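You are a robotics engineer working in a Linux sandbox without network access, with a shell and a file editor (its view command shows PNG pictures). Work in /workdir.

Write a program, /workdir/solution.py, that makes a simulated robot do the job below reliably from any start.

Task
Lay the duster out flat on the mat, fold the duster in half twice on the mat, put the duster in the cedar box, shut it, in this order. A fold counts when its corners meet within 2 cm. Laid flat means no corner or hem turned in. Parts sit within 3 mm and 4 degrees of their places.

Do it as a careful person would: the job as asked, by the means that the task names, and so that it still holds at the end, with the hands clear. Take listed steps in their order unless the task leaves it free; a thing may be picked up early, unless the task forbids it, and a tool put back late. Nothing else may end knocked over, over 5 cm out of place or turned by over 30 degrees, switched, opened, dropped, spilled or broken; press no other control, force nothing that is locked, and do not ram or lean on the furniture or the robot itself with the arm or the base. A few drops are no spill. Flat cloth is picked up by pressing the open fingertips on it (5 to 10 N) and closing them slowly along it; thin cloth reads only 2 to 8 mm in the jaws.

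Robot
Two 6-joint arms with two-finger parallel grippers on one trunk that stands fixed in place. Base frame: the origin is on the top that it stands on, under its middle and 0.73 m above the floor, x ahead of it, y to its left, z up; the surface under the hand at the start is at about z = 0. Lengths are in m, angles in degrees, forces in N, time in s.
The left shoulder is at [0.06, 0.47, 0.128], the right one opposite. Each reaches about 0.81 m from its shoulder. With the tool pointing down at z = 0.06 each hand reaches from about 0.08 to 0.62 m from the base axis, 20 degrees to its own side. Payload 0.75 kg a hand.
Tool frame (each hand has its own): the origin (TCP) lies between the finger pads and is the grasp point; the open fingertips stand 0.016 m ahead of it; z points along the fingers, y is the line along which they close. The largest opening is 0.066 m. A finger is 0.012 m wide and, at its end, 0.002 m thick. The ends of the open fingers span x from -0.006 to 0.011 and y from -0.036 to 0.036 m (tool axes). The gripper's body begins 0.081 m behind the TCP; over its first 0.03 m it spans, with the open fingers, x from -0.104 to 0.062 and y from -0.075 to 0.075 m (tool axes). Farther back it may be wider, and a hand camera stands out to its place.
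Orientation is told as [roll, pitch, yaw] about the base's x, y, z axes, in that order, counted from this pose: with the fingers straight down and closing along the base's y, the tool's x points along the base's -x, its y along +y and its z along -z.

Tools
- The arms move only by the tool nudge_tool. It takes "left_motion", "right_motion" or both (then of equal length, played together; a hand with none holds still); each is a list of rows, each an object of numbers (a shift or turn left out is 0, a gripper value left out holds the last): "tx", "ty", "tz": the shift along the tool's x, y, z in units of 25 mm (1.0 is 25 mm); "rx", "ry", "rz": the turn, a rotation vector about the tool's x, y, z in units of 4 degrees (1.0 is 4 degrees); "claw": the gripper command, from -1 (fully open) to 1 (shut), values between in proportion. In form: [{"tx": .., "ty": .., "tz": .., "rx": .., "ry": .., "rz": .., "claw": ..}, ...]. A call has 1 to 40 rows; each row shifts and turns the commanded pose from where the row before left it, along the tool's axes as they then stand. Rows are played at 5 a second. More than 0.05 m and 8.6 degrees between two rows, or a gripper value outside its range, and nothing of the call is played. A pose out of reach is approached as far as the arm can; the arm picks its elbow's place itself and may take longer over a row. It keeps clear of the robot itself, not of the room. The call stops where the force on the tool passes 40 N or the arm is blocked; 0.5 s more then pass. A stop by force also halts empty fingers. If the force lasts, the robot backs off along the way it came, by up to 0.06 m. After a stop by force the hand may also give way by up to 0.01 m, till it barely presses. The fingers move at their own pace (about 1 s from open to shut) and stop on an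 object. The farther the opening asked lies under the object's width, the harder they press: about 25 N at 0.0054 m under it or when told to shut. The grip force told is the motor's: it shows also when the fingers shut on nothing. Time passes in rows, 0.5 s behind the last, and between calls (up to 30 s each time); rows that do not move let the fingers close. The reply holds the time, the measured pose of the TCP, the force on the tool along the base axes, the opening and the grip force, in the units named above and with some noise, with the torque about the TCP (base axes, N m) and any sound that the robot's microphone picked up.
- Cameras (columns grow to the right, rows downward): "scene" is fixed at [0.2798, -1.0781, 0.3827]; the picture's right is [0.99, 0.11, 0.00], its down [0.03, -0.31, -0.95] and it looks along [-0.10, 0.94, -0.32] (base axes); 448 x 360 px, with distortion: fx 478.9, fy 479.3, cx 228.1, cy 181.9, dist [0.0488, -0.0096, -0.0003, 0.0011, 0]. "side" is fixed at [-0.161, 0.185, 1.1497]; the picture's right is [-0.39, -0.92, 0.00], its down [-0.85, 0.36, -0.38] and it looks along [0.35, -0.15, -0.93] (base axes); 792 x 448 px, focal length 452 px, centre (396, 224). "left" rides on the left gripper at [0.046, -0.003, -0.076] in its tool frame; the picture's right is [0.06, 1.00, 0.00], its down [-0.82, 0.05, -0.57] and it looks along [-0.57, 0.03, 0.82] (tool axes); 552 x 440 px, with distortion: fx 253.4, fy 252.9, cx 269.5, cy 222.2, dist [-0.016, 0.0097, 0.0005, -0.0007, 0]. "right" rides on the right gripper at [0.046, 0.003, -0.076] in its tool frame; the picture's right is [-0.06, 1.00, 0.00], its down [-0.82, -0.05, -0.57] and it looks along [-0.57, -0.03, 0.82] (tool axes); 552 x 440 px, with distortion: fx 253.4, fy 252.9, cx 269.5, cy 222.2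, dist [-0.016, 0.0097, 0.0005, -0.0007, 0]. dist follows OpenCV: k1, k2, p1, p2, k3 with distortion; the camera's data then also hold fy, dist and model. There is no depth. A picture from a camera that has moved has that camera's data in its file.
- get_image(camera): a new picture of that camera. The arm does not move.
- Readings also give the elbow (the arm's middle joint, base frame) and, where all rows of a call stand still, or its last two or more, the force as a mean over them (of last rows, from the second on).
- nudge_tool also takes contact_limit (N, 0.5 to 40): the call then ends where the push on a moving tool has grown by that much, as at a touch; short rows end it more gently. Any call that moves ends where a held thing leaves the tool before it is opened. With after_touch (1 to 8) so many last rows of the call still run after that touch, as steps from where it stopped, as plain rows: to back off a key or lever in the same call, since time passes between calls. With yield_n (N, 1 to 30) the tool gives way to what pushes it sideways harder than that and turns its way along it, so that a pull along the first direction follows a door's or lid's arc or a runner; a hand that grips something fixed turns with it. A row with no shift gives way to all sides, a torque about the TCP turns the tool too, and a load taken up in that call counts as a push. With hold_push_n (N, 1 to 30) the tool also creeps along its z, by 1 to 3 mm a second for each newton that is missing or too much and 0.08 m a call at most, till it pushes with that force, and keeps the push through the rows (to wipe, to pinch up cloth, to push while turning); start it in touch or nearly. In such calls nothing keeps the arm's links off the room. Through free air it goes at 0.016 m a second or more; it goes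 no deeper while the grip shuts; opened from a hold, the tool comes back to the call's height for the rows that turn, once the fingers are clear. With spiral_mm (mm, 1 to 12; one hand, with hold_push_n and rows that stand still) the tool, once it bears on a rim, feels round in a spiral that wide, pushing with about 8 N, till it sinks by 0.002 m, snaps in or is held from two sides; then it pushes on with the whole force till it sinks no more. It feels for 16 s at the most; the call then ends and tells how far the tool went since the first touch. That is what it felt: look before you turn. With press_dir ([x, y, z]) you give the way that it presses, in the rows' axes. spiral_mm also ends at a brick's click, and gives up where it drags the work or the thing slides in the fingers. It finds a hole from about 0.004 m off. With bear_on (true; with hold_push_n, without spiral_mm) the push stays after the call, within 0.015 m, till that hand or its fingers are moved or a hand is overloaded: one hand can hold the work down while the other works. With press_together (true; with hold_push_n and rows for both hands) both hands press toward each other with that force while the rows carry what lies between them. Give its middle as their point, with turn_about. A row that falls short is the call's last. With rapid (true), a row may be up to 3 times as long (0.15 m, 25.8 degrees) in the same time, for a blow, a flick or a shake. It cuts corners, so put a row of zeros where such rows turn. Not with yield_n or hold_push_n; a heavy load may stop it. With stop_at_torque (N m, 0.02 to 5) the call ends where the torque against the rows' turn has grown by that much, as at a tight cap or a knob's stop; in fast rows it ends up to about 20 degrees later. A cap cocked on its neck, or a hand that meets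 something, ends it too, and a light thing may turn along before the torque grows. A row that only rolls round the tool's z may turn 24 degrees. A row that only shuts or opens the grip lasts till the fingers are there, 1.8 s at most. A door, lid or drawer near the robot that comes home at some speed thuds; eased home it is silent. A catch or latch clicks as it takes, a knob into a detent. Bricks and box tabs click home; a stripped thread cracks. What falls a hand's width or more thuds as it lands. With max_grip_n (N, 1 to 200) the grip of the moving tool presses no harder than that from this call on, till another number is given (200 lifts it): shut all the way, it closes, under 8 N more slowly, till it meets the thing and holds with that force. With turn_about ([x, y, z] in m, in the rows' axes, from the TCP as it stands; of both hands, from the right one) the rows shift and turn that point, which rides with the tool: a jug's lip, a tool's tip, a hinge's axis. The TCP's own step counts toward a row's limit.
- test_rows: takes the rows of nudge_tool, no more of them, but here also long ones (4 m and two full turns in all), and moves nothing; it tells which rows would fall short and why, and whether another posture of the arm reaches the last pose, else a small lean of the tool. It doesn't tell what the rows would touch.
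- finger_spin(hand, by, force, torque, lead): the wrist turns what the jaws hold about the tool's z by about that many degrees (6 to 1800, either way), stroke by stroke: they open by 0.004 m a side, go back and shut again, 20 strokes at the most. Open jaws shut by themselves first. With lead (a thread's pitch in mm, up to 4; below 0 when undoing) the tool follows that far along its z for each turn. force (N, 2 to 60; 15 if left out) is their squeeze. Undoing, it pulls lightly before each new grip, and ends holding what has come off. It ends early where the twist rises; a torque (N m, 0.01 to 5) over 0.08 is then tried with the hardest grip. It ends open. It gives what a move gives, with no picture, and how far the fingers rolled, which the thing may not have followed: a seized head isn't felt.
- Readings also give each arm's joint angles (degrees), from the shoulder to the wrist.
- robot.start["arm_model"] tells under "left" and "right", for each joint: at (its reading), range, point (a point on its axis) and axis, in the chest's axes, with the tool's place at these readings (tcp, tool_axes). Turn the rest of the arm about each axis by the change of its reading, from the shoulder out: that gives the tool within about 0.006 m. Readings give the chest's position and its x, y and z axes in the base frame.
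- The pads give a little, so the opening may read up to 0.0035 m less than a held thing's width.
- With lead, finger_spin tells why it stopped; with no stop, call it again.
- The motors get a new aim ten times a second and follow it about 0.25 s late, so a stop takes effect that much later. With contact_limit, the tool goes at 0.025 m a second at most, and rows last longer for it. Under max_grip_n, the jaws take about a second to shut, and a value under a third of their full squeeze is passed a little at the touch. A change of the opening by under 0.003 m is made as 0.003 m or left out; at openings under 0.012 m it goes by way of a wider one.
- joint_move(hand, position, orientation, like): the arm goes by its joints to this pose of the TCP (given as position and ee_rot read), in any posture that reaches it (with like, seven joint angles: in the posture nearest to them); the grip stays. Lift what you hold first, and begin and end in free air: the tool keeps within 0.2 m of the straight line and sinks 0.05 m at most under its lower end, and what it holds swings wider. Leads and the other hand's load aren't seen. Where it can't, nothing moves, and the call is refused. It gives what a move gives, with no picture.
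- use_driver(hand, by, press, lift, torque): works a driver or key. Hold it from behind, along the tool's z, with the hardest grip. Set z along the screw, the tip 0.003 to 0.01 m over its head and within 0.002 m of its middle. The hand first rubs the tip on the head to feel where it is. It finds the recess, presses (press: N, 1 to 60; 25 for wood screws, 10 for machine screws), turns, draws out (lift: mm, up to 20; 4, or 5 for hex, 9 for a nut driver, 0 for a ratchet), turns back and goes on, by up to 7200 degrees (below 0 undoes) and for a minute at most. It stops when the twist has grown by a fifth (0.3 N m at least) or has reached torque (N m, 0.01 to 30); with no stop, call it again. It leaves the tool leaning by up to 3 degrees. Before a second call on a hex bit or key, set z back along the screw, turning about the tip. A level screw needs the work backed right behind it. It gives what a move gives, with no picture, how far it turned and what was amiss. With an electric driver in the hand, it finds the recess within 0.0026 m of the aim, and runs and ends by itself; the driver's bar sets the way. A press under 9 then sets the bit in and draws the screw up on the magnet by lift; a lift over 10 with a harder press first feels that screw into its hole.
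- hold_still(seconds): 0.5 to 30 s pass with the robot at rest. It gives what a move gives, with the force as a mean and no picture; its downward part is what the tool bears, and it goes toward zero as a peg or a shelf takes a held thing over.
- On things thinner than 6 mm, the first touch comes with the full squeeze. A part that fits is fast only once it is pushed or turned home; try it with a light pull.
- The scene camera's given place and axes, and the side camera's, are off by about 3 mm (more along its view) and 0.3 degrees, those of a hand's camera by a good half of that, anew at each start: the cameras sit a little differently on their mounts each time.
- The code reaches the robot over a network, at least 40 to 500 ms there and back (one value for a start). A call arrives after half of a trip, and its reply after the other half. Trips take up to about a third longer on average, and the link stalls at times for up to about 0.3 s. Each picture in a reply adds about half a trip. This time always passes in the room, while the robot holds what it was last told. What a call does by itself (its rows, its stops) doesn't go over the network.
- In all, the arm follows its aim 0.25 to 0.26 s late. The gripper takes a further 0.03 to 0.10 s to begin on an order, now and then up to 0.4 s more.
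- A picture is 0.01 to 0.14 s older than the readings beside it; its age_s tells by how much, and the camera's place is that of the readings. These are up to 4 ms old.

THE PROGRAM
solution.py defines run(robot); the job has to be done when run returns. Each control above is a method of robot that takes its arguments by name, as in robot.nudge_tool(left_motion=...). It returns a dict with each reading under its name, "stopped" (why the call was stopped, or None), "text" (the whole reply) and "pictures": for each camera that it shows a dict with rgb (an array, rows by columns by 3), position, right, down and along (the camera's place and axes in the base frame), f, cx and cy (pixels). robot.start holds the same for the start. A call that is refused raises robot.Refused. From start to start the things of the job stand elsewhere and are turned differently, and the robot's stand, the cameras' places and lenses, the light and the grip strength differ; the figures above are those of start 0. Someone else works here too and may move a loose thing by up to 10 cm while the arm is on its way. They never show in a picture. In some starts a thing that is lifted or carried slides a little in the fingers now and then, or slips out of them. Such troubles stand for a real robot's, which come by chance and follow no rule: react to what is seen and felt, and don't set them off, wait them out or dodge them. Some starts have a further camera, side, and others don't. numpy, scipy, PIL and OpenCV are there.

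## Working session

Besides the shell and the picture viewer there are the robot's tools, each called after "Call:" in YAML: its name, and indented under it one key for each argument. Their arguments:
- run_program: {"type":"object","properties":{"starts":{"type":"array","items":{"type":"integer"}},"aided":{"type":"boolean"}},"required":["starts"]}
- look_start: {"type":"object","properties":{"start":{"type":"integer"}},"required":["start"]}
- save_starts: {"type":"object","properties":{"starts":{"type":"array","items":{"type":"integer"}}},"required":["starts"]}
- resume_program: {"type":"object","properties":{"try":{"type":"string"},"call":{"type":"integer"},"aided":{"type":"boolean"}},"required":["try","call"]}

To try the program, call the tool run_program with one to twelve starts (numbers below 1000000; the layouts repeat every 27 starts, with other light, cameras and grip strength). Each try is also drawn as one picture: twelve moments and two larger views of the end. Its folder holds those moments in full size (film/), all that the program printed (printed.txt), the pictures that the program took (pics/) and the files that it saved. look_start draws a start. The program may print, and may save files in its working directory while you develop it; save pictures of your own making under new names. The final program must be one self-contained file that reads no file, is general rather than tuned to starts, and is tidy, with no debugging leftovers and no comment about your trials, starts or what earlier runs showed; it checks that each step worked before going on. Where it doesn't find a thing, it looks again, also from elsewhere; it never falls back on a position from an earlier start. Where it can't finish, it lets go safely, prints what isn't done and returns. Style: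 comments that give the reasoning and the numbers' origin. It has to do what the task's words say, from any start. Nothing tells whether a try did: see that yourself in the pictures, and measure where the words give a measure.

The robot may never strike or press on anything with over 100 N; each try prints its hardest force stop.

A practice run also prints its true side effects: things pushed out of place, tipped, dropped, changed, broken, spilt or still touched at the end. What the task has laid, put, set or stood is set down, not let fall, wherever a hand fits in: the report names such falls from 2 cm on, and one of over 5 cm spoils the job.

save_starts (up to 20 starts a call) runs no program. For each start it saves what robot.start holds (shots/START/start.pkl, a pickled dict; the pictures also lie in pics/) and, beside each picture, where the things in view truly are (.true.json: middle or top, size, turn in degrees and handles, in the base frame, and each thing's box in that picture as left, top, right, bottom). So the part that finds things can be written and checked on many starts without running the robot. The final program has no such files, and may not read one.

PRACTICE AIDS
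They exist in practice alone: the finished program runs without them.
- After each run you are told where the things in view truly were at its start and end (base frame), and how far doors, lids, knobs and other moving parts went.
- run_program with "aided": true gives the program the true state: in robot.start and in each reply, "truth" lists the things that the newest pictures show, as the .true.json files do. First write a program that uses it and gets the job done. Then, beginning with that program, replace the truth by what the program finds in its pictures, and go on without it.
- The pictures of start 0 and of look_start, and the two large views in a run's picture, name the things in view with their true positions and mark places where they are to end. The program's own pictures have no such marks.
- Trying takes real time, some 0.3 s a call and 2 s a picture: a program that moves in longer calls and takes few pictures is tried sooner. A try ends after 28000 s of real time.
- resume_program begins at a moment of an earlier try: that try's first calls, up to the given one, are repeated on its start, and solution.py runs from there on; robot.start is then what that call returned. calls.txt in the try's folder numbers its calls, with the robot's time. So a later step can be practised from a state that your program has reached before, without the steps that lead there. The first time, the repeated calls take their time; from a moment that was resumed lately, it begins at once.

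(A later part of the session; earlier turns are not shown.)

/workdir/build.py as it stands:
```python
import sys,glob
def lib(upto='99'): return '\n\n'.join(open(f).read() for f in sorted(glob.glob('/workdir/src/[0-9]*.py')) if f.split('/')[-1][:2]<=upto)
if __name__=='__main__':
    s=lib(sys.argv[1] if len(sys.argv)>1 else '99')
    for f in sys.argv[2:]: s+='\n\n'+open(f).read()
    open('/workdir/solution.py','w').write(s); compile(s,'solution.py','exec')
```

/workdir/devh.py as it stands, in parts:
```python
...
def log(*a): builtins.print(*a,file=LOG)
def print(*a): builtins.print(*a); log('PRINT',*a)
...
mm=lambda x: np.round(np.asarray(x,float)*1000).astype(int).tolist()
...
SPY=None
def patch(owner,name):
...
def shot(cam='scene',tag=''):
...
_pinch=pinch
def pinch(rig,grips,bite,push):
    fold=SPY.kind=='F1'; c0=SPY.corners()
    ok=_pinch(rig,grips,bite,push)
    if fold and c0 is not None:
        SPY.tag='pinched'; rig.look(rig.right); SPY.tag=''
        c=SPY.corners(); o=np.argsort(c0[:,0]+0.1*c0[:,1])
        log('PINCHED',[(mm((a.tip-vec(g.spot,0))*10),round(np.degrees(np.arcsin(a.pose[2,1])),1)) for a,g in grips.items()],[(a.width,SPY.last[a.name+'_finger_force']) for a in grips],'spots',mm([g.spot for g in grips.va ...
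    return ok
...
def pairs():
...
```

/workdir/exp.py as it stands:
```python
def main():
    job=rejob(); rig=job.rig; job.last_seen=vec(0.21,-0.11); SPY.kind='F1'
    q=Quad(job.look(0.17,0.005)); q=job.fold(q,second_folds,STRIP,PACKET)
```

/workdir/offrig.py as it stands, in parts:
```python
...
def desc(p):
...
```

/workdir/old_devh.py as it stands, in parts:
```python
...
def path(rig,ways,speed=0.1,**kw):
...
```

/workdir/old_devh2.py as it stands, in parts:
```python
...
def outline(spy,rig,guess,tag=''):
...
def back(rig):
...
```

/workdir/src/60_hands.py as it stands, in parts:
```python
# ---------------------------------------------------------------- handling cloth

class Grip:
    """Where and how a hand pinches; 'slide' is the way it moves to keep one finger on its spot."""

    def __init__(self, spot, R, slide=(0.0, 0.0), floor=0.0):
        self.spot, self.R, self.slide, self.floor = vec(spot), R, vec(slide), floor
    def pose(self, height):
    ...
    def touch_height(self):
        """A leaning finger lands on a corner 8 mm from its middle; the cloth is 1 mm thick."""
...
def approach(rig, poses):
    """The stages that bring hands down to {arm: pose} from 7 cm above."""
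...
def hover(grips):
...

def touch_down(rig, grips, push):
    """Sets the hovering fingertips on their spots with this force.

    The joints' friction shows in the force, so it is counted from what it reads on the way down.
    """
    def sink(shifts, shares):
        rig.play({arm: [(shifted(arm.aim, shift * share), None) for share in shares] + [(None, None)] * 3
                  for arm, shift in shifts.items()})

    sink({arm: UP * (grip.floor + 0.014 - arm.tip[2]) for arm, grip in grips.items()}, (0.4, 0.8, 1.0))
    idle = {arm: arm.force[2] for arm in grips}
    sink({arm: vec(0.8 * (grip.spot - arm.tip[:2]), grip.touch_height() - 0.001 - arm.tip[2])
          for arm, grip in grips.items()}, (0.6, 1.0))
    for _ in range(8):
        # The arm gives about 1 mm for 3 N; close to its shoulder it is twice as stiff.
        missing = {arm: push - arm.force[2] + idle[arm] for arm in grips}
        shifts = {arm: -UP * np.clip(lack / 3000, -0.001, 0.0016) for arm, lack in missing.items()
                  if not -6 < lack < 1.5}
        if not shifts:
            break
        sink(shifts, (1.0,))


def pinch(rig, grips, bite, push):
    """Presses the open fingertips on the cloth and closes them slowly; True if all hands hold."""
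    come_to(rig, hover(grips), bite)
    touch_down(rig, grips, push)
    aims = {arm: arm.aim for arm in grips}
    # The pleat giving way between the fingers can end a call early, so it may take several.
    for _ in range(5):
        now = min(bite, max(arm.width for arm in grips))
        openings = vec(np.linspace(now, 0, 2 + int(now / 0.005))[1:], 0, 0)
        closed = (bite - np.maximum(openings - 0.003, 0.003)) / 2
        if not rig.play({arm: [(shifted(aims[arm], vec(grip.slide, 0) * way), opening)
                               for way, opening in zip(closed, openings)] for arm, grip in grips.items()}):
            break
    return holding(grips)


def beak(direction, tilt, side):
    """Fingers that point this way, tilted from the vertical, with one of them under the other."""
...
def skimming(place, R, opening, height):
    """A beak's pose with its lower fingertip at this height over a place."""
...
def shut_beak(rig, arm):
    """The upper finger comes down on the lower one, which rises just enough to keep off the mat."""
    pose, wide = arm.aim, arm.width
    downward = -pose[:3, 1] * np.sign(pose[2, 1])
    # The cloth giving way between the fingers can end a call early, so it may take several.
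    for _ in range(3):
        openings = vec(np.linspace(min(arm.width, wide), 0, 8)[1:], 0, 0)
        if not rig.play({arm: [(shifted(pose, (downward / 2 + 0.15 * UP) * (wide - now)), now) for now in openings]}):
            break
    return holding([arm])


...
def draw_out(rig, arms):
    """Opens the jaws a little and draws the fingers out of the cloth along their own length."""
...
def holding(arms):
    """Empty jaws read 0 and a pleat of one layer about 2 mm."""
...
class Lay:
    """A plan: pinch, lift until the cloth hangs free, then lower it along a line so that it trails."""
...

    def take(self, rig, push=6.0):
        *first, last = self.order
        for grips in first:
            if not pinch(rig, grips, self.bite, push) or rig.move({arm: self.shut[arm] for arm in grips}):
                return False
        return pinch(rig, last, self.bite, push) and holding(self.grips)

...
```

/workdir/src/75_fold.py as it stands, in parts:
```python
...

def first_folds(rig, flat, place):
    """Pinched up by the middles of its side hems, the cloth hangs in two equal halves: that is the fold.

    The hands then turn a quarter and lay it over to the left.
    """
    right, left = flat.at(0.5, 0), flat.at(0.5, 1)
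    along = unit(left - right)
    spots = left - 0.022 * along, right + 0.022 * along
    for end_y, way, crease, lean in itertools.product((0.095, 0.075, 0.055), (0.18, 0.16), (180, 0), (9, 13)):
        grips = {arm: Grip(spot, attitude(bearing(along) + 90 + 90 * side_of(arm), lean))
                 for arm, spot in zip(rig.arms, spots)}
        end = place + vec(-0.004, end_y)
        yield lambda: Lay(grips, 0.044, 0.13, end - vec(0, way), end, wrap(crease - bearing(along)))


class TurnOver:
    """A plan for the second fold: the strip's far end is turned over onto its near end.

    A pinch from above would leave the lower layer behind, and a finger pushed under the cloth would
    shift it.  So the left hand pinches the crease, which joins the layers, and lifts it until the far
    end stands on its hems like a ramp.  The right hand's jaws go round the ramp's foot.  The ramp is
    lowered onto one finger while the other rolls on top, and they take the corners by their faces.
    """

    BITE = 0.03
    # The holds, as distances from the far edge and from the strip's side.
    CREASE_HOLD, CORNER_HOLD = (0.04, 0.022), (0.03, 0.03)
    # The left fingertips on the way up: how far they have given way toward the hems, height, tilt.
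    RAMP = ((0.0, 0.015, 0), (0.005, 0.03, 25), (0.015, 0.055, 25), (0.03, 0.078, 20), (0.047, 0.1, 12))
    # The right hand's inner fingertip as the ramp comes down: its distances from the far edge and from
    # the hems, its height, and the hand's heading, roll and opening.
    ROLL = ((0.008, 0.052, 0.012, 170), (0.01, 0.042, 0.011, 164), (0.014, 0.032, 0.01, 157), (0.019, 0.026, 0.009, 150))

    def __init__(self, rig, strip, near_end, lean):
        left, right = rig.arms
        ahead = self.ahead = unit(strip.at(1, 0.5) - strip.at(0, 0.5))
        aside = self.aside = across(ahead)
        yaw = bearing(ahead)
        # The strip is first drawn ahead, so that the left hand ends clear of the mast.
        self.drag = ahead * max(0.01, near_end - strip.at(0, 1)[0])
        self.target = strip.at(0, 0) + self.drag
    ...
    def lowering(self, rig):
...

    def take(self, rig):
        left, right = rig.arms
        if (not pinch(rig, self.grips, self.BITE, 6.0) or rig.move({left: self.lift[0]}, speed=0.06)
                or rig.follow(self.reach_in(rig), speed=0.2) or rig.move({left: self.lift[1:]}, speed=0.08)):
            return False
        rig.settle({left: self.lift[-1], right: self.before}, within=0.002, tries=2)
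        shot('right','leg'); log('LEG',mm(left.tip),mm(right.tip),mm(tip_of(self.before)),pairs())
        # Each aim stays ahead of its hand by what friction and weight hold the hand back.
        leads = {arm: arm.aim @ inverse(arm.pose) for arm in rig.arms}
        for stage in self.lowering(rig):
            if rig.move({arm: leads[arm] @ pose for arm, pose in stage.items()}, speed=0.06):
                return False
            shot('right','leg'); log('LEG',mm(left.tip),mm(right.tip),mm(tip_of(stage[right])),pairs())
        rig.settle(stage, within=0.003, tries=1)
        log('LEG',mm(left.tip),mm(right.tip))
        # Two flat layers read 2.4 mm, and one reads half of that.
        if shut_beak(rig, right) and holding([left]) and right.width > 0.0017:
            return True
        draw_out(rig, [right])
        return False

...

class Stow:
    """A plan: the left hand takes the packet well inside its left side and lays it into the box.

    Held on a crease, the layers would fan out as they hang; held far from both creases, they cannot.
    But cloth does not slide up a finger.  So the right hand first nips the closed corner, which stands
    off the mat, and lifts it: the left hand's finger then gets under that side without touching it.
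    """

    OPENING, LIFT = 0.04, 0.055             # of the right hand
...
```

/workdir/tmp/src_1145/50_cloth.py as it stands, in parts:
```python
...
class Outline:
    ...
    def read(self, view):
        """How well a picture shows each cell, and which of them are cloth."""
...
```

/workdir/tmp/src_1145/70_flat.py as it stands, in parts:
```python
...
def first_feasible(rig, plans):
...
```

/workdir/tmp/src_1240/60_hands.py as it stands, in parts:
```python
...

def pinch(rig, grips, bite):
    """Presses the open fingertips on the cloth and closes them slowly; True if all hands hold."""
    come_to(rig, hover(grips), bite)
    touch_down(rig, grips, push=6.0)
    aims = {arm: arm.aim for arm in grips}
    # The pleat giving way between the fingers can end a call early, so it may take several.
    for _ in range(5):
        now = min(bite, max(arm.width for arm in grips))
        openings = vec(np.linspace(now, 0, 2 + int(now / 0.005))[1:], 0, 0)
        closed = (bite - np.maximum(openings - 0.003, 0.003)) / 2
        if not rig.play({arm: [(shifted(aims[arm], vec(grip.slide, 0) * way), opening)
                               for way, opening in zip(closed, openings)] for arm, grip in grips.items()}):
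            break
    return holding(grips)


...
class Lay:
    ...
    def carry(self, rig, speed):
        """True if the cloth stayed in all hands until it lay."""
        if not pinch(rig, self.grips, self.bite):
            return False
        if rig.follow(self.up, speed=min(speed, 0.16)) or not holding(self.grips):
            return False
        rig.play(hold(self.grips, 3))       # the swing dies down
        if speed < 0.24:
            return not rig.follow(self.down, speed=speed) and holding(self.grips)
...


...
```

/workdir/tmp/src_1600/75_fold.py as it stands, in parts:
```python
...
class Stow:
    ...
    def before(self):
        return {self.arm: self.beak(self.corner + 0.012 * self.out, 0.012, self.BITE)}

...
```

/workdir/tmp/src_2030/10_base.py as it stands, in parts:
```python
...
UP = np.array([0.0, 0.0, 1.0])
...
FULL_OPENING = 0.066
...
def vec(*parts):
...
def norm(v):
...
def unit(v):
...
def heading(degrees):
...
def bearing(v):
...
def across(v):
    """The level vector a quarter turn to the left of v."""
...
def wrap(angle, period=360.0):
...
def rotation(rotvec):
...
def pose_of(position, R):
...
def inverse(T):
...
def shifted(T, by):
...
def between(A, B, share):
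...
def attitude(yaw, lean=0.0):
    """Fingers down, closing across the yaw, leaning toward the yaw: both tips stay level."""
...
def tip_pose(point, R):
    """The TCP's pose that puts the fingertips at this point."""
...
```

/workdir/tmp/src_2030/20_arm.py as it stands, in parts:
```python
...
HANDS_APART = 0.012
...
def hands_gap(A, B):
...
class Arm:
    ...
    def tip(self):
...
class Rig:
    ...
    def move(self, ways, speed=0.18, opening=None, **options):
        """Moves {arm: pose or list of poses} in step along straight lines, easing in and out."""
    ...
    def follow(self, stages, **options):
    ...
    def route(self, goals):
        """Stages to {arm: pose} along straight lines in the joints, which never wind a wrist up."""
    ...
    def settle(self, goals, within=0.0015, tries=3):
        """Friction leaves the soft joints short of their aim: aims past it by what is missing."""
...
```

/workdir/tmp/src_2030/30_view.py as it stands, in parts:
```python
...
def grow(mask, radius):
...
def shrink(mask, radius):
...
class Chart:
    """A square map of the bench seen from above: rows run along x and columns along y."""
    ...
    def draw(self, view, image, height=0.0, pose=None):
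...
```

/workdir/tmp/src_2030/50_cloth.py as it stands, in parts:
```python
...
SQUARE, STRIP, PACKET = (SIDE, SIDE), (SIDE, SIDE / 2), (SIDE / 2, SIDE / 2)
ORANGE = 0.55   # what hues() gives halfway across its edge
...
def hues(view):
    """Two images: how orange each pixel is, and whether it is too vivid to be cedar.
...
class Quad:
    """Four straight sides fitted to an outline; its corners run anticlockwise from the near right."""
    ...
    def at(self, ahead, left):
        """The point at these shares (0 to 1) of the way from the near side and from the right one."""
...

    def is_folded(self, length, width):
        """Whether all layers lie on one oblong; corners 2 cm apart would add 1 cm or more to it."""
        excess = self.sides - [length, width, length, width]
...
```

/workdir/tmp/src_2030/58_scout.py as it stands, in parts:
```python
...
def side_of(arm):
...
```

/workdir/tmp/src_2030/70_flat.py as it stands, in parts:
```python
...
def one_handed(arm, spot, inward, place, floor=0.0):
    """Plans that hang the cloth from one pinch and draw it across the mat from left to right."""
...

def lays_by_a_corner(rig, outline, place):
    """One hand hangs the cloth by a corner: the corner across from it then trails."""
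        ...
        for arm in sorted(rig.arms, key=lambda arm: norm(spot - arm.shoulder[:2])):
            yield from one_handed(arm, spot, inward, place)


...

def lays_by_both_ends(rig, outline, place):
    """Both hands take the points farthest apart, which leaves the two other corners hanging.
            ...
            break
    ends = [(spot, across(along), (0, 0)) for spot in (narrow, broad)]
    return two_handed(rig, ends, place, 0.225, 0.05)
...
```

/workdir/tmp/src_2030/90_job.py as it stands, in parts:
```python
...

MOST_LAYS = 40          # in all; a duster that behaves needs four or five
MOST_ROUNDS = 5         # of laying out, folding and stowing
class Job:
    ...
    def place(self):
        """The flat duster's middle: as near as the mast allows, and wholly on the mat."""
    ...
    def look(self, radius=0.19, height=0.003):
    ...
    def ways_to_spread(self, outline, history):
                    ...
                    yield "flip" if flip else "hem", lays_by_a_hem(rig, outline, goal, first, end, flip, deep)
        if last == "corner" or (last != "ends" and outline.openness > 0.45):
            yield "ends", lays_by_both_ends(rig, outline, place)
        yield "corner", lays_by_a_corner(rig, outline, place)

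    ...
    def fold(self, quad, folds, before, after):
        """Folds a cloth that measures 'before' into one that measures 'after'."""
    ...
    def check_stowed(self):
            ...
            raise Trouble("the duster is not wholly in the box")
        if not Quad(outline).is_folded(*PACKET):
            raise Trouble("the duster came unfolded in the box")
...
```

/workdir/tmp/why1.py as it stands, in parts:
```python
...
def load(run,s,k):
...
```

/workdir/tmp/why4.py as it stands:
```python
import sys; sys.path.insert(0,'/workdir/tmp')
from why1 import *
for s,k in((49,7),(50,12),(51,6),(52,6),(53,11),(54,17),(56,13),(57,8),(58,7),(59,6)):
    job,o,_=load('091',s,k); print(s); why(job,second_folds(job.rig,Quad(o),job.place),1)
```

```bash
cd /workdir && python3 - <<'E'
s=open('src/75_fold.py').read()
a=s.index('def first_folds'); b=s.index('class Stow:')
new='''def first_folds(rig, flat, place):
    """Pinched up by the middles of its side hems, the cloth hangs in two equal halves: that is the fold.

    The hands then turn a quarter and lay it over to the left.  They lean outward just enough to
    pinch at the same time: one pinch alone would pull the cloth askew.
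    """
    right, left = flat.at(0.5, 0), flat.at(0.5, 1)
    along = unit(left - right)
    # The lower half goes round the bend's outside, so it is given 4 mm more than the upper one.
    spots = [spot + 0.002 * across(along) for spot in (left - 0.022 * along, right + 0.022 * along)]
    for end_y, way, crease, lean in itertools.product((0.095, 0.075, 0.055), (0.18, 0.16), (180, 0), (10, 13)):
        grips = {arm: Grip(spot, attitude(bearing(along) + 90 + 90 * side_of(arm), lean))
                 for arm, spot in zip(rig.arms, spots)}
        end = place + vec(-0.004, end_y)
        if hands_gap(*(grip.pose(0.005) for grip in grips.values())) >= HANDS_APART:
            yield lambda: Lay(grips, 0.044, 0.13, end - vec(0, way), end, wrap(crease - bearing(along)))


class TurnOver:
    """A plan for the second fold: the strip's far end is turned over onto its near end.

    A pinch from above would leave the lower layer behind, and a finger pushed under the cloth would
    shift it.  So the left hand pinches the crease, which joins the layers, and lifts it until the far
    end stands on its hems like a ramp.  The right hand's jaws go round the ramp's foot.  The ramp is
    lowered onto one finger while the other rolls on top, and they take the corners by their faces.
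    """

    BITE = 0.03
    # The holds, as distances from the far edge and from the strip's side.
    CREASE_HOLD, CORNER_HOLD = (0.04, 0.022), (0.03, 0.03)
    # The left fingertips on their way up: how far they have gone toward the hems, their height and tilt.
    RAMP = ((0.0, 0.015, 0), (0.005, 0.03, 25), (0.015, 0.055, 25), (0.03, 0.078, 20), (0.047, 0.1, 12))
    # The right hand's inner fingertip as the ramp comes down: its distances from where the far edge
    # and the hems lay, and its height; then the hand's heading, tilt and roll.
    ROLL = ((0.009, 0.056, 0.016, 170, 46, 10), (0.011, 0.043, 0.013, 164, 48, 35),
            (0.014, 0.032, 0.011, 157, 49, 62), (0.019, 0.026, 0.009, 150, 50, 90))

    def __init__(self, rig, strip, near_end, lean):
        left, right = rig.arms
        ahead = self.ahead = unit(strip.at(1, 0.5) - strip.at(0, 0.5))
        aside = self.aside = across(ahead)
        yaw = bearing(ahead)

        def tilted(tilt, turn, lean):
            return rotation(-vec(ahead, 0) * np.radians(tilt)) @ attitude(yaw + turn, lean)

        # The strip is first drawn ahead, so that the left hand ends clear of the mast.
        self.drag = ahead * max(0.01, near_end - strip.at(0, 1)[0])
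        self.target = strip.at(0, 0) + self.drag
        self.starts, self.ends = {}, {}
        for arm, side, (depth, inset) in ((left, 1, self.CREASE_HOLD), (right, 0, self.CORNER_HOLD)):
            inward = -side_of(arm) * inset * aside
            self.starts[arm] = strip.at(1, side) - depth * ahead + inward
            self.ends[arm] = strip.at(0, side) + self.drag + depth * ahead + inward
        # The inner finger stays put, while the outer one pushes the crease up against it.
        self.grips = {left: Grip(self.starts[left] + aside * self.BITE / 2, attitude(yaw, lean), -aside)}
        self.lift = [tip_pose(vec(self.starts[left] - way * aside, height), tilted(tilt, 0, lean))
                     for way, height, tilt in self.RAMP]
        roll = [skimming(strip.at(1, 0) - depth * ahead + inset * aside, beak(heading(yaw + turn), tilt, -roll),
                         FULL_OPENING, height) for depth, inset, height, turn, tilt, roll in self.ROLL]
        self.before = shifted(roll[0], vec(0.04 * ahead, 0.002))
        self.lowering = [dict(zip(rig.arms, poses)) for poses in zip(self.lift[::-1], roll)]
        # Each hand's axes at the turn's start, top and end.  Both keep their wrists outward.
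        self.axes = {left: (tilted(25, 0, lean), tilted(0, -90, 44), tilted(35, -180, 20)),
                     right: (roll[-1][:3, :3], tilted(0, 90, 38), beak(heading(yaw + 30), 45, 90))}
        self.heights = {left: (0.03, 0.02), right: (0.02, 0.012)}

    def arc(self, shares, shift=0.0):
        """Stages of the turn.  It is flatter than a half circle, so the cloth never pulls taut."""
        stages = []
        for share in shares:
            stages.append({})
            for arm, axes in self.axes.items():
                start, end = self.starts[arm] + self.drag, self.ends[arm] + shift
                half = int(share > 0.5)
                R = between(pose_of(0, axes[half]), pose_of(0, axes[half + 1]), 2 * share - half)[:3, :3]
                height = np.interp(share, (0, 1), self.heights[arm]) + 0.33 * norm(end - start) * np.sin(np.pi * share)
                stages[-1][arm] = tip_pose(vec(start + (end - start) * (1 - np.cos(np.pi * share)) / 2, height), R)
        return stages

    def reach_in(self, rig):
        return rig.route({rig.right: shifted(self.before, vec(-0.02 * self.aside, 0.05))}) + [{rig.right: self.before}]

    def stages(self, rig):
        lift = [{rig.left: pose} for pose in self.lift]
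        return (approach(rig, hover(self.grips)) + lift[:1] + self.reach_in(rig) + lift[1:] + self.lowering
                + self.arc(np.linspace(0, 1, 9)))

    def take(self, rig):
        left, right = rig.arms
        if (not pinch(rig, self.grips, self.BITE, PINCH_PUSH) or rig.move({left: self.lift[0]}, speed=0.06)
                or rig.follow(self.reach_in(rig), speed=0.2) or rig.move({left: self.lift[1:]}, speed=0.08)):
            return False
        rig.settle({left: self.lift[-1], right: self.before}, within=0.002, tries=2)
        # Each aim stays ahead of its hand by what friction and weight hold the hand back.
        leads = {arm: arm.aim @ inverse(arm.pose) for arm in rig.arms}
        for stages in (self.lowering[:1], self.lowering[1:]):
            if rig.follow([{arm: leads[arm] @ pose for arm, pose in stage.items()} for stage in stages], speed=0.06):
                return False
        rig.settle(self.lowering[-1], within=0.003, tries=1)
        # Two flat layers read 2.4 mm, and one reads half of that.
        if shut_beak(rig, right) and holding([left]) and right.width > 0.0017:
            return True
        draw_out(rig, [right])
        return False

    def corner_shift(self, view):
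        """How far the near corner lies from where it is expected: the stiff crease pushes it about."""
        chart = Chart(self.target, 0.14, 0.001)
        cloth = chart.draw(view, (hues(view)[0] > ORANGE) & (view.rgb[..., 0] > 0.4 * view.arm.grey[0]), 0.002) > 0.5
        places = chart.places[grow(shrink(cloth, 1), 1)] - self.target
        if len(places):
            shift = places[np.argmin(places @ (self.ahead + self.aside))]
            if norm(shift) < 0.06:
                return shift
        return vec(0, 0)

    def carry(self, rig):
        """True if the cloth stayed in both hands until it lay."""
        if rig.follow(self.arc(np.linspace(0, 0.87, 8)), speed=0.1) or not holding(rig.arms):
            return False
        last, = self.arc([1.0], self.corner_shift(rig.look(rig.right)))
        rig.move(last, speed=0.06)
        rig.settle(last, tries=2)
        draw_out(rig, rig.arms)
        return True


def second_folds(rig, strip, place):
    for near_end, lean in itertools.product((-0.105, -0.09), (30, 36)):
        yield lambda: TurnOver(rig, strip, place[0] + near_end, lean)


'''
s=s[:a]+new+s[b:]
open('src/75_fold.py','w').write(s)

s=open('src/60_hands.py').read()
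s=s.replace('''# ---------------------------------------------------------------- handling cloth

''','''# ---------------------------------------------------------------- handling cloth

PINCH_PUSH = 7.0    # newtons; within the 5 to 10 that flat cloth calls for


''')
s=s.replace("def pinch(rig, grips, bite, push):","def pinch(rig, grips, bite):").replace("    touch_down(rig, grips, push)\n    aims","    touch_down(rig, grips, PINCH_PUSH)\n    aims")
s=s.replace("def take(self, rig, push=6.0):","def take(self, rig):").replace("self.bite, push)","self.bite)")
s=s.replace("(downward / 2 + 0.15 * UP)","(downward / 2 + 0.1 * UP)")
a=s.index("    idle = {arm: arm.force[2] for arm in grips}"); b=s.index("def pinch(")
s=s[:a]+'''    # A stretched arm may have bounced back at the end, and then reads less than its 3 N or more.
    idle = {arm: max(arm.force[2], 3.0) for arm in grips}
    sink({arm: vec(0.8 * (grip.spot - arm.tip[:2]), grip.touch_height() - 0.001 - arm.tip[2])
          for arm, grip in grips.items()}, (0.6, 1.0))
    for _ in range(9):
        # The arm gives about 1 mm for 3 N; close to its shoulder it is twice as stiff.
        missing = {arm: push - arm.force[2] + idle[arm] for arm in grips}
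        longest = {arm: 0.004 if arm.tip[2] > grip.touch_height() + 0.007 else 0.0016 for arm, grip in grips.items()}
        shifts = {arm: -UP * np.clip(lack / 2500, -0.001, longest[arm]) for arm, lack in missing.items()
                  if not -5 < lack < 1.5}
        if not shifts:
            break
        sink(shifts, (1.0,))


'''+s[b:]
open('src/60_hands.py','w').write(s)
s=open('src/75_fold.py').read()
s=s.replace("self.BITE, PINCH_PUSH)","self.BITE)")
open('src/75_fold.py','w').write(s)

s=open('src/50_cloth.py').read()
a=s.index("    def is_folded(")
s=s[:a]+'''    def is_folded(self, length, width, arch=0.014):
        """Whether all layers lie on one oblong; corners 2 cm apart would add 1 cm or more to it.

        'arch' is how much a side may be shortened by a bulge in the cloth.
        """
        excess = self.sides - [length, width, length, width]
        return excess.max() < 0.012 and excess.min() > -arch and self.blunt.max() < 0.014 and self.stray < 0.012
'''
open('src/50_cloth.py','w').write(s)
s=open('src/90_job.py').read()
s=s.replace("        if not Quad(outline).is_folded(*PACKET):","        if not Quad(outline).is_folded(*PACKET, arch=0.035):")
s=s.replace("MOST_LAYS = 40 ","MOST_LAYS = 60 ")
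open('src/90_job.py','w').write(s)
s=open('devh.py').read()
s=s.replace("def pinch(rig,grips,bite,push):","def pinch(rig,grips,bite):").replace("_pinch(rig,grips,bite,push)","_pinch(rig,grips,bite)")
open('devh.py','w').write(s)
E
grep -n "pinch(\|6\.0" src/*.py | grep -v "def "
```

```text
src/60_hands.py:238:            if not pinch(rig, grips, self.bite) or rig.move({arm: self.shut[arm] for arm in grips}):
src/60_hands.py:240:        return pinch(rig, last, self.bite) and holding(self.grips)
src/75_fold.py:93:        if (not pinch(rig, self.grips, self.BITE) or rig.move({left: self.lift[0]}, speed=0.06)
```

```bash
cd /workdir && python3 - <<'E'
s=open('src/75_fold.py').read()
s=s.replace('''    # The lower half goes round the bend's outside, so it is given 4 mm more than the upper one.
    spots = [spot + 0.002 * across(along) for spot in (left - 0.022 * along, right + 0.022 * along)]
''','''    spots = left - 0.022 * along, right + 0.022 * along
''')
s=s.replace('''        grips = {arm: Grip(spot, attitude(bearing(along) + 90 + 90 * side_of(arm), lean))
''','''        # The lower half goes round the outside of the bend, so it is given 4 mm more than the upper one.
        grips = {arm: Grip(spot + 0.002 * heading(crease), attitude(bearing(along) + 90 + 90 * side_of(arm), lean))
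''')
open('src/75_fold.py','w').write(s)
s=open('src/70_flat.py').read()
s=s.replace("def lays_by_a_corner(rig, outline, place):","def lays_by_a_corner(rig, outline, place, skew):")
s=s.replace("            yield from one_handed(arm, spot, inward, place)\n","            yield from one_handed(arm, spot, heading(bearing(inward) + skew), place)\n")
s=s.replace("def lays_by_both_ends(rig, outline, place):","def lays_by_both_ends(rig, outline, place, skew):")
s=s.replace("ends = [(spot, across(along), (0, 0)) for spot in (narrow, broad)]","ends = [(spot, heading(bearing(along) + 90 + skew), (0, 0)) for spot in (narrow, broad)]")
open('src/70_flat.py','w').write(s)
s=open('src/90_job.py').read()
s=s.replace('''        if last == "corner" or (last != "ends" and outline.openness > 0.45):
            yield "ends", lays_by_both_ends(rig, outline, place)
        yield "corner", lays_by_a_corner(rig, outline, place)''','''        # Pinched across its weave, cloth may shear instead of rising, so a miss is not repeated as it was.
        skew = 35 * (history[-1:] == ["missed"])
        if last == "corner" or (last != "ends" and outline.openness > 0.45):
            yield "ends", lays_by_both_ends(rig, outline, place, skew)
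        yield "corner", lays_by_a_corner(rig, outline, place, skew)''')
open('src/90_job.py','w').write(s)
E
python3 build.py; python3 tmp/why4.py | cut -c1-250; cat > tmp/why5.py <<'E'
import sys; sys.path.insert(0,'/workdir/tmp')
from why1 import *
for s,k in((49,6),(50,11),(51,5),(52,5),(53,10),(54,16),(56,12),(57,7),(58,6),(59,5)):
    job,o,_=load('091',s,k); p=first_feasible(job.rig,first_folds(job.rig,Quad(o),job.place),job.scout.wooden); print(s,desc(p),len(p.order))
E
python3 tmp/why5.py
```

```text
49
  [('l', [308, -58], -2, 30)] 00 clear True unreach [] gaps [257, 176, 103, 75, 100, 96, 59, 35, 27, 50, 19, 65, 58, 54, 54, 28, 24, 48, 47, 62, 61, 39, 23, 30, 21, 29, 51, 54]
50
  [('l', [312, -49], -2, 30)] 00 clear True unreach [] gaps [260, 181, 110, 84, 107, 103, 63, 39, 32, 52, 21, 70, 64, 59, 58, 32, 29, 50, 52, 67, 64, 39, 23, 30, 21, 30, 54, 58]
51
  [('l', [307, -62], -4, 30)] 00 clear True unreach [] gaps [257, 176, 102, 71, 99, 96, 58, 34, 27, 52, 21, 67, 61, 57, 56, 30, 26, 50, 50, 65, 63, 41, 25, 33, 23, 31, 54, 57]
52
  [('l', [309, -54], -1, 30)] 00 clear True unreach [] gaps [258, 178, 105, 79, 102, 99, 61, 38, 30, 51, 20, 68, 62, 57, 56, 31, 27, 49, 50, 65, 63, 39, 23, 30, 20, 28, 51, 53]
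53
  [('l', [308, -63], -3, 30)] 00 clear True unreach [] gaps [255, 173, 99, 70, 97, 94, 58, 36, 30, 54, 23, 72, 66, 61, 59, 34, 31, 52, 54, 69, 66, 41, 24, 30, 20, 29, 52, 56]
54
  [('l', [308, -62], -3, 30)] 00 clear True unreach [] gaps [256, 174, 100, 71, 98, 95, 56, 30, 22, 49, 21, 60, 53, 50, 51, 25, 20, 47, 43, 59, 58, 40, 26, 33, 23, 30, 50, 51]
56
  [('l', [309, -49], 0, 30)] 00 clear True unreach [] gaps [260, 180, 109, 85, 105, 101, 63, 37, 29, 51, 20, 66, 59, 55, 55, 29, 25, 49, 48, 63, 62, 40, 25, 31, 21, 28, 50, 51]
57
  [('l', [304, -52], -1, 30)] 00 clear True unreach [] gaps [259, 179, 108, 81, 104, 100, 61, 36, 28, 52, 22, 65, 59, 55, 55, 29, 24, 50, 48, 63, 62, 41, 26, 33, 23, 30, 51, 53]
58
  [('l', [319, -61], -3, 30)] 00 clear True unreach [] gaps [256, 174, 99, 72, 98, 95, 57, 33, 25, 49, 18, 64, 58, 54, 53, 28, 23, 47, 46, 61, 60, 38, 23, 30, 21, 29, 51, 54]
59
  [('l', [306, -62], -2, 30)] 00 clear True unreach [] gaps [256, 173, 99, 71, 96, 93, 58, 36, 29, 54, 23, 70, 64, 60, 58, 32, 29, 52, 53, 67, 65, 40, 23, 30, 20, 29, 53, 57]
49 [('l', [212, -35], -94, 10), ('r', [196, -260], 86, 10)] [216, -231][216, -51] 1
50 [('l', [207, -24], -92, 13), ('r', [199, -247], 88, 13)] [214, -232][214, -52] 1
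51 [('l', [213, -34], -92, 10), ('r', [205, -261], 88, 10)] [215, -233][215, -53] 1
52 [('l', [201, -35], -92, 10), ('r', [195, -261], 88, 10)] [209, -233][209, -53] 1
53 [('l', [207, -40], -93, 10), ('r', [195, -265], 87, 10)] [210, -232][210, -52] 1
54 [('l', [210, -26], -93, 10), ('r', [198, -253], 87, 10)] [210, -229][210, -49] 1
56 [('l', [205, -56], -89, 10), ('r', [208, -283], 91, 10)] [218, -230][218, -50] 1
57 [('l', [207, 28], -90, 10), ('r', [206, -197], 90, 10)] [212, -228][212, -48] 1
58 [('l', [209, -38], -92, 10), ('r', [201, -265], 88, 10)] [220, -232][220, -52] 1
59 [('l', [206, -37], -91, 10), ('r', [203, -261], 89, 10)] [212, -233][212, -53] 1
```

```bash
cd /workdir && cat >> devh.py <<'E'
_shut_beak=shut_beak
def shut_beak(rig,arm):
    if SPY.kind=='F2': shot('right','leg'); log('LEG',mm(rig.left.tip),mm(rig.right.tip),pairs())
    return _shut_beak(rig,arm)
@patch(Rig,'settle')
def _(old,rig,goals,within=0.0015,tries=3):
    r=old(rig,goals,within,tries)
    if SPY.kind=='F2' and within==0.002 and len(goals)==2: shot('right','ramp'); log('LEG ramp',mm(rig.left.tip),mm(rig.right.tip),pairs())
    return r
E
echo "MOST_LAYS=16; MOST_ROUNDS=1" > exp.py; python3 build.py 99 devh.py exp.py
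```

```text
(no output)
```

Call:
run_program:
  starts: [60,61,62,63,64,65,66,67,68,69,70,71]
  aided: true

```text
start 60: the program ran to its end; ended at 985 s after 541 calls; force stops 0; side effects: none; picture: runs/095_start60/film.png
truly, at the start (base frame, m): duster middle [0.362, -0.477, 0.016], its own corners [[0.387, -0.596, 0.019], [0.314, -0.568, 0.001], [0.321, -0.334, 0.002], [0.436, -0.508, 0.023]], 36% lying open; mat top [0.158, -0.131, 0.0], turned 90.0 degrees; duster box top [0.288, 0.204, 0.017], turned -180.0 degrees; cedar lid middle [0.063, 0.204, 0.027], turned -90.0 degrees; cedar box middle [0.288, 0.204, 0.035], turned -90.0 degrees; cedar box job board middle [0.183, 0.204, 0.006], turned -90.0 degrees
truly, at the end (base frame, m): duster middle [0.283, 0.217, 0.021], its own corners [[0.23, 0.145, 0.03], [0.226, 0.148, 0.02], [0.214, 0.154, 0.022], [0.219, 0.151, 0.018]], 26% lying open; mat top [0.158, -0.131, 0.0], turned 90.0 degrees; duster box top [0.288, 0.204, 0.017], turned -180.0 degrees; cedar lid middle [0.288, 0.204, 0.069], turned -90.0 degrees; cedar box middle [0.288, 0.204, 0.035], turned -90.0 degrees; cedar box job board middle [0.183, 0.204, 0.006], turned -90.0 degrees
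Done: the duster is folded twice and lies in the shut box.

start 61: the program ran to its end; ended at 1002 s after 533 calls; force stops 0; side effects: none; picture: runs/095_start61/film.png
truly, at the start (base frame, m): duster middle [0.35, -0.476, 0.016], its own corners [[0.375, -0.588, 0.01], [0.303, -0.555, 0.001], [0.333, -0.337, 0.002], [0.419, -0.522, 0.001]], 33% lying open; mat top [0.158, -0.131, 0.0], turned 90.0 degrees; duster box top [0.288, 0.204, 0.017], turned -180.0 degrees; cedar lid middle [0.063, 0.204, 0.027], turned -90.0 degrees; cedar box middle [0.288, 0.204, 0.035], turned -90.0 degrees; cedar box job board middle [0.183, 0.204, 0.006], turned -90.0 degrees
truly, at the end (base frame, m): duster middle [0.288, 0.217, 0.023], its own corners [[0.219, 0.156, 0.019], [0.229, 0.15, 0.019], [0.232, 0.146, 0.027], [0.224, 0.156, 0.018]], 26% lying open; mat top [0.158, -0.131, 0.0], turned 90.0 degrees; duster box top [0.288, 0.204, 0.017], turned -180.0 degrees; cedar lid middle [0.063, 0.204, 0.027], turned -90.0 degrees; cedar box middle [0.288, 0.204, 0.035], turned -90.0 degrees; cedar box job board middle [0.183, 0.204, 0.006], turned -90.0 degrees
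Gave up: the duster came unfolded in the box.  Not done: put it in the box; shut the box.

start 62: the program ran to its end; ended at 747 s after 410 calls; force stops 0; side effects: none; picture: runs/095_start62/film.png
truly, at the start (base frame, m): duster middle [0.274, -0.461, 0.017], its own corners [[0.327, -0.56, 0.017], [0.246, -0.534, 0.019], [0.228, -0.346, 0.001], [0.35, -0.488, 0.007]], 29% lying open; mat top [0.158, -0.131, 0.0], turned 90.0 degrees; duster box top [0.288, 0.204, 0.017], turned -180.0 degrees; cedar lid middle [0.063, 0.204, 0.027], turned -90.0 degrees; cedar box middle [0.288, 0.204, 0.035], turned -90.0 degrees; cedar box job board middle [0.183, 0.204, 0.006], turned -90.0 degrees
truly, at the end (base frame, m): duster middle [0.157, -0.094, 0.006], its own corners [[0.095, -0.147, 0.001], [0.094, -0.149, 0.003], [0.112, -0.174, 0.005], [0.107, -0.171, 0.008]], 27% lying open; mat top [0.158, -0.131, 0.0], turned 90.0 degrees; duster box top [0.288, 0.204, 0.017], turned -180.0 degrees; cedar lid middle [0.063, 0.204, 0.027], turned -90.0 degrees; cedar box middle [0.288, 0.204, 0.035], turned -90.0 degrees; cedar box job board middle [0.183, 0.204, 0.006], turned -90.0 degrees
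Gave up: the fold's corners do not meet.  Not done: fold it again; put it in the box; shut the box.

start 63: the program ran to its end; ended at 343 s after 184 calls; force stops 0; side effects: none; picture: runs/095_start63/film.png
truly, at the start (base frame, m): duster middle [0.342, -0.465, 0.016], its own corners [[0.371, -0.58, 0.001], [0.302, -0.533, 0.019], [0.314, -0.334, 0.001], [0.421, -0.499, 0.019]], 34% lying open; mat top [0.158, -0.131, 0.0], turned 90.0 degrees; duster box top [0.288, 0.204, 0.017], turned -180.0 degrees; cedar lid middle [0.061, 0.214, 0.027], turned -170.0 degrees; cedar box middle [0.288, 0.204, 0.035], turned -90.0 degrees; cedar box job board middle [0.183, 0.204, 0.006], turned -90.0 degrees
truly, at the end (base frame, m): duster middle [0.163, -0.097, 0.005], its own corners [[0.089, -0.152, 0.003], [0.095, -0.152, 0.001], [0.11, -0.172, 0.012], [0.115, -0.173, 0.008]], 28% lying open; mat top [0.158, -0.131, 0.0], turned 90.0 degrees; duster box top [0.288, 0.204, 0.017], turned -180.0 degrees; cedar lid middle [0.061, 0.214, 0.027], turned -170.0 degrees; cedar box middle [0.288, 0.204, 0.035], turned -90.0 degrees; cedar box job board middle [0.183, 0.204, 0.006], turned -90.0 degrees
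Gave up: the fold's corners do not meet.  Not done: fold it again; put it in the box; shut the box.

start 64: the program ran to its end; ended at 813 s after 486 calls; force stops 0; side effects: none; picture: runs/095_start64/film.png
truly, at the start (base frame, m): duster middle [0.309, -0.472, 0.016], its own corners [[0.397, -0.526, 0.001], [0.317, -0.566, 0.006], [0.237, -0.391, 0.001], [0.382, -0.445, 0.026]], 35% lying open; mat top [0.158, -0.131, 0.0], turned 90.0 degrees; duster box top [0.288, 0.204, 0.017], turned -180.0 degrees; cedar lid middle [0.063, 0.204, 0.027], turned -90.0 degrees; cedar box middle [0.288, 0.204, 0.035], turned -90.0 degrees; cedar box job board middle [0.183, 0.204, 0.006], turned -90.0 degrees
truly, at the end (base frame, m): duster middle [0.347, -0.109, 0.003], its own corners [[0.236, 0.039, 0.005], [0.398, 0.004, 0.019], [0.399, -0.25, 0.004], [0.22, -0.235, 0.001]], 78% lying open; mat top [0.158, -0.131, 0.0], turned 90.0 degrees; duster box top [0.288, 0.204, 0.017], turned -180.0 degrees; cedar lid middle [0.063, 0.204, 0.027], turned -90.0 degrees; cedar box middle [0.288, 0.204, 0.035], turned -90.0 degrees; cedar box job board middle [0.183, 0.204, 0.006], turned -90.0 degrees
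Gave up: the duster will not lie flat.  Not done: lay the duster out flat; fold it once; fold it again; put it in the box; shut the box.

start 65: the program ran to its end; ended at 398 s after 227 calls; force stops 0; side effects: none; picture: runs/095_start65/film.png
truly, at the start (base frame, m): duster middle [0.32, -0.462, 0.014], its own corners [[0.391, -0.53, 0.002], [0.306, -0.563, 0.009], [0.26, -0.354, 0.001], [0.405, -0.441, 0.008]], 39% lying open; mat top [0.158, -0.131, 0.0], turned 90.0 degrees; duster box top [0.288, 0.204, 0.017], turned -180.0 degrees; cedar lid middle [0.063, 0.204, 0.027], turned -90.0 degrees; cedar box middle [0.288, 0.204, 0.035], turned -90.0 degrees
truly, at the end (base frame, m): duster middle [0.159, -0.1, 0.005], its own corners [[0.084, -0.152, 0.003], [0.089, -0.152, 0.004], [0.097, -0.169, 0.006], [0.107, -0.166, 0.019]], 27% lying open; mat top [0.158, -0.131, 0.0], turned 90.0 degrees; duster box top [0.288, 0.204, 0.017], turned -180.0 degrees; cedar lid middle [0.063, 0.204, 0.027], turned -90.0 degrees; cedar box middle [0.288, 0.204, 0.035], turned -90.0 degrees; cedar box job board middle [0.183, 0.204, 0.006], turned -90.0 degrees
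Gave up: the fold's corners do not meet.  Not done: fold it again; put it in the box; shut the box.

start 66: the program ran to its end; ended at 899 s after 468 calls; force stops 1, the hardest at 40 N; side effects: none; picture: runs/095_start66/film.png
truly, at the start (base frame, m): duster middle [0.358, -0.476, 0.015], its own corners [[0.383, -0.591, 0.008], [0.306, -0.552, 0.011], [0.347, -0.374, 0.001], [0.45, -0.487, 0.004]], 35% lying open; mat top [0.158, -0.131, 0.0], turned 90.0 degrees; duster box top [0.288, 0.204, 0.017], turned -180.0 degrees; cedar lid middle [0.052, 0.257, 0.027], turned -81.0 degrees; cedar box middle [0.288, 0.204, 0.035], turned -90.0 degrees; cedar box job board middle [0.183, 0.204, 0.006], turned -90.0 degrees
truly, at the end (base frame, m): duster middle [0.214, -0.152, 0.002], its own corners [[0.346, -0.296, 0.001], [0.349, -0.035, 0.001], [0.082, -0.006, 0.001], [0.07, -0.279, 0.001]], 99% lying open; mat top [0.158, -0.131, 0.0], turned 90.0 degrees; duster box top [0.288, 0.204, 0.017], turned -180.0 degrees; cedar lid middle [0.052, 0.257, 0.027], turned -81.0 degrees; cedar box middle [0.288, 0.204, 0.035], turned -90.0 degrees; cedar box job board middle [0.183, 0.204, 0.006], turned -90.0 degrees
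Gave up: the duster will not lie flat.  Not done: lay the duster out flat; fold it once; fold it again; put it in the box; shut the box.

start 67: the program ran to its end; ended at 735 s after 467 calls; force stops 0; side effects: none; picture: runs/095_start67/film.png
truly, at the start (base frame, m): duster middle [0.327, -0.502, 0.016], its own corners [[0.377, -0.602, 0.019], [0.304, -0.578, 0.021], [0.279, -0.366, 0.007], [0.383, -0.542, 0.007]], 30% lying open; mat top [0.158, -0.131, 0.0], turned 90.0 degrees; duster box top [0.288, 0.204, 0.017], turned -180.0 degrees; cedar lid middle [0.063, 0.204, 0.027], turned -90.0 degrees; cedar box middle [0.288, 0.204, 0.035], turned -90.0 degrees; cedar box job board middle [0.183, 0.204, 0.006], turned -90.0 degrees
truly, at the end (base frame, m): duster middle [0.156, -0.109, 0.005], its own corners [[0.103, -0.186, 0.009], [0.099, -0.169, 0.013], [0.094, -0.172, 0.001], [0.114, -0.186, 0.012]], 28% lying open; mat top [0.158, -0.131, 0.0], turned 90.0 degrees; duster box top [0.288, 0.204, 0.017], turned -180.0 degrees; cedar lid middle [0.063, 0.204, 0.027], turned -90.0 degrees; cedar box middle [0.288, 0.204, 0.035], turned -90.0 degrees; cedar box job board middle [0.183, 0.204, 0.006], turned -90.0 degrees
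Gave up: the fold's corners do not meet.  Not done: fold it again; put it in the box; shut the box.

start 68: the program ran to its end; ended at 685 s after 389 calls; force stops 0; side effects: none; picture: runs/095_start68/film.png
truly, at the start (base frame, m): duster middle [0.326, -0.438, 0.015], its own corners [[0.351, -0.555, 0.01], [0.274, -0.51, 0.013], [0.313, -0.298, 0.001], [0.373, -0.49, 0.018]], 33% lying open; mat top [0.158, -0.131, 0.0], turned 90.0 degrees; duster box top [0.288, 0.204, 0.017], turned -180.0 degrees; cedar lid middle [0.063, 0.204, 0.027], turned -90.0 degrees; cedar box middle [0.288, 0.204, 0.035], turned -90.0 degrees; cedar box job board middle [0.183, 0.204, 0.006], turned -90.0 degrees
truly, at the end (base frame, m): duster middle [0.167, -0.116, 0.005], its own corners [[0.108, -0.19, 0.003], [0.105, -0.175, 0.001], [0.105, -0.177, 0.003], [0.108, -0.19, 0.001]], 27% lying open; mat top [0.158, -0.131, 0.0], turned 90.0 degrees; duster box top [0.288, 0.204, 0.017], turned -180.0 degrees; cedar lid middle [0.063, 0.204, 0.027], turned -90.0 degrees; cedar box middle [0.288, 0.204, 0.035], turned -90.0 degrees; cedar box job board middle [0.183, 0.204, 0.006], turned -90.0 degrees
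Gave up: the fold's corners do not meet.  Not done: fold it again; put it in the box; shut the box.

start 69: the program ran to its end; ended at 886 s after 468 calls; force stops 1, the hardest at 40 N; side effects: none; picture: runs/095_start69/film.png
truly, at the start (base frame, m): duster middle [0.287, -0.439, 0.016], its own corners [[0.363, -0.498, 0.006], [0.277, -0.523, 0.014], [0.204, -0.346, 0.001], [0.366, -0.43, 0.024]], 35% lying open; mat top [0.158, -0.131, 0.0], turned 90.0 degrees; duster box top [0.288, 0.204, 0.017], turned -180.0 degrees; cedar lid middle [0.063, 0.204, 0.027], turned -90.0 degrees; cedar box middle [0.288, 0.204, 0.035], turned -90.0 degrees; cedar box job board middle [0.183, 0.204, 0.006], turned -90.0 degrees
truly, at the end (base frame, m): duster middle [0.272, 0.217, 0.026], its own corners [[0.199, 0.159, 0.018], [0.21, 0.152, 0.018], [0.218, 0.146, 0.024], [0.199, 0.177, 0.018]], 25% lying open; mat top [0.158, -0.131, 0.0], turned 90.0 degrees; duster box top [0.288, 0.204, 0.017], turned 180.0 degrees; cedar lid middle [0.063, 0.204, 0.027], turned -90.0 degrees; cedar box middle [0.288, 0.204, 0.035], turned -90.0 degrees; cedar box job board middle [0.183, 0.204, 0.006], turned -90.0 degrees
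Gave up: the duster came unfolded in the box.  Not done: put it in the box; shut the box.

start 70: the program ran to its end; ended at 777 s after 423 calls; force stops 0; side effects: none; picture: runs/095_start70/film.png
truly, at the start (base frame, m): duster middle [0.342, -0.458, 0.015], its own corners [[0.375, -0.571, 0.02], [0.308, -0.536, 0.023], [0.301, -0.324, 0.002], [0.433, -0.457, 0.003]], 33% lying open; mat top [0.158, -0.131, 0.0], turned 90.0 degrees; duster box top [0.288, 0.204, 0.017], turned -180.0 degrees; cedar lid middle [0.07, 0.223, 0.027], turned -177.0 degrees; cedar box middle [0.288, 0.204, 0.035], turned -90.0 degrees; cedar box job board middle [0.183, 0.204, 0.006], turned -90.0 degrees
truly, at the end (base frame, m): duster middle [0.206, -0.143, 0.002], its own corners [[0.072, -0.003, 0.001], [0.325, -0.036, 0.001], [0.336, -0.283, 0.006], [0.087, -0.259, 0.001]], 97% lying open; mat top [0.158, -0.131, 0.0], turned 90.0 degrees; duster box top [0.288, 0.204, 0.017], turned -180.0 degrees; cedar lid middle [0.07, 0.223, 0.027], turned -177.0 degrees; cedar box middle [0.288, 0.204, 0.035], turned -90.0 degrees; cedar box job board middle [0.183, 0.204, 0.006], turned -90.0 degrees
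Gave up: the duster will not lie flat.  Not done: lay the duster out flat; fold it once; fold it again; put it in the box; shut the box.

start 71: the program ran to its end; ended at 747 s after 383 calls; force stops 0; side effects: none; picture: runs/095_start71/film.png
truly, at the start (base frame, m): duster middle [0.308, -0.434, 0.017], its own corners [[0.317, -0.545, 0.025], [0.256, -0.515, 0.001], [0.301, -0.297, 0.006], [0.353, -0.496, 0.001]], 33% lying open; mat top [0.158, -0.131, 0.0], turned 90.0 degrees; duster box top [0.288, 0.204, 0.017], turned -180.0 degrees; cedar lid middle [0.063, 0.204, 0.027], turned -90.0 degrees; cedar box middle [0.288, 0.204, 0.035], turned -90.0 degrees; cedar box job board middle [0.183, 0.204, 0.006], turned -90.0 degrees
truly, at the end (base frame, m): duster middle [0.273, 0.21, 0.021], its own corners [[0.213, 0.141, 0.018], [0.213, 0.141, 0.02], [0.212, 0.139, 0.023], [0.226, 0.134, 0.027]], 27% lying open; mat top [0.158, -0.131, 0.0], turned 90.0 degrees; duster box top [0.288, 0.204, 0.017], turned -180.0 degrees; cedar lid middle [0.289, 0.203, 0.069], turned -90.0 degrees; cedar box middle [0.288, 0.204, 0.035], turned -90.0 degrees; cedar box job board middle [0.183, 0.204, 0.006], turned -90.0 degrees
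Done: the duster is folded twice and lies in the shut box.
```

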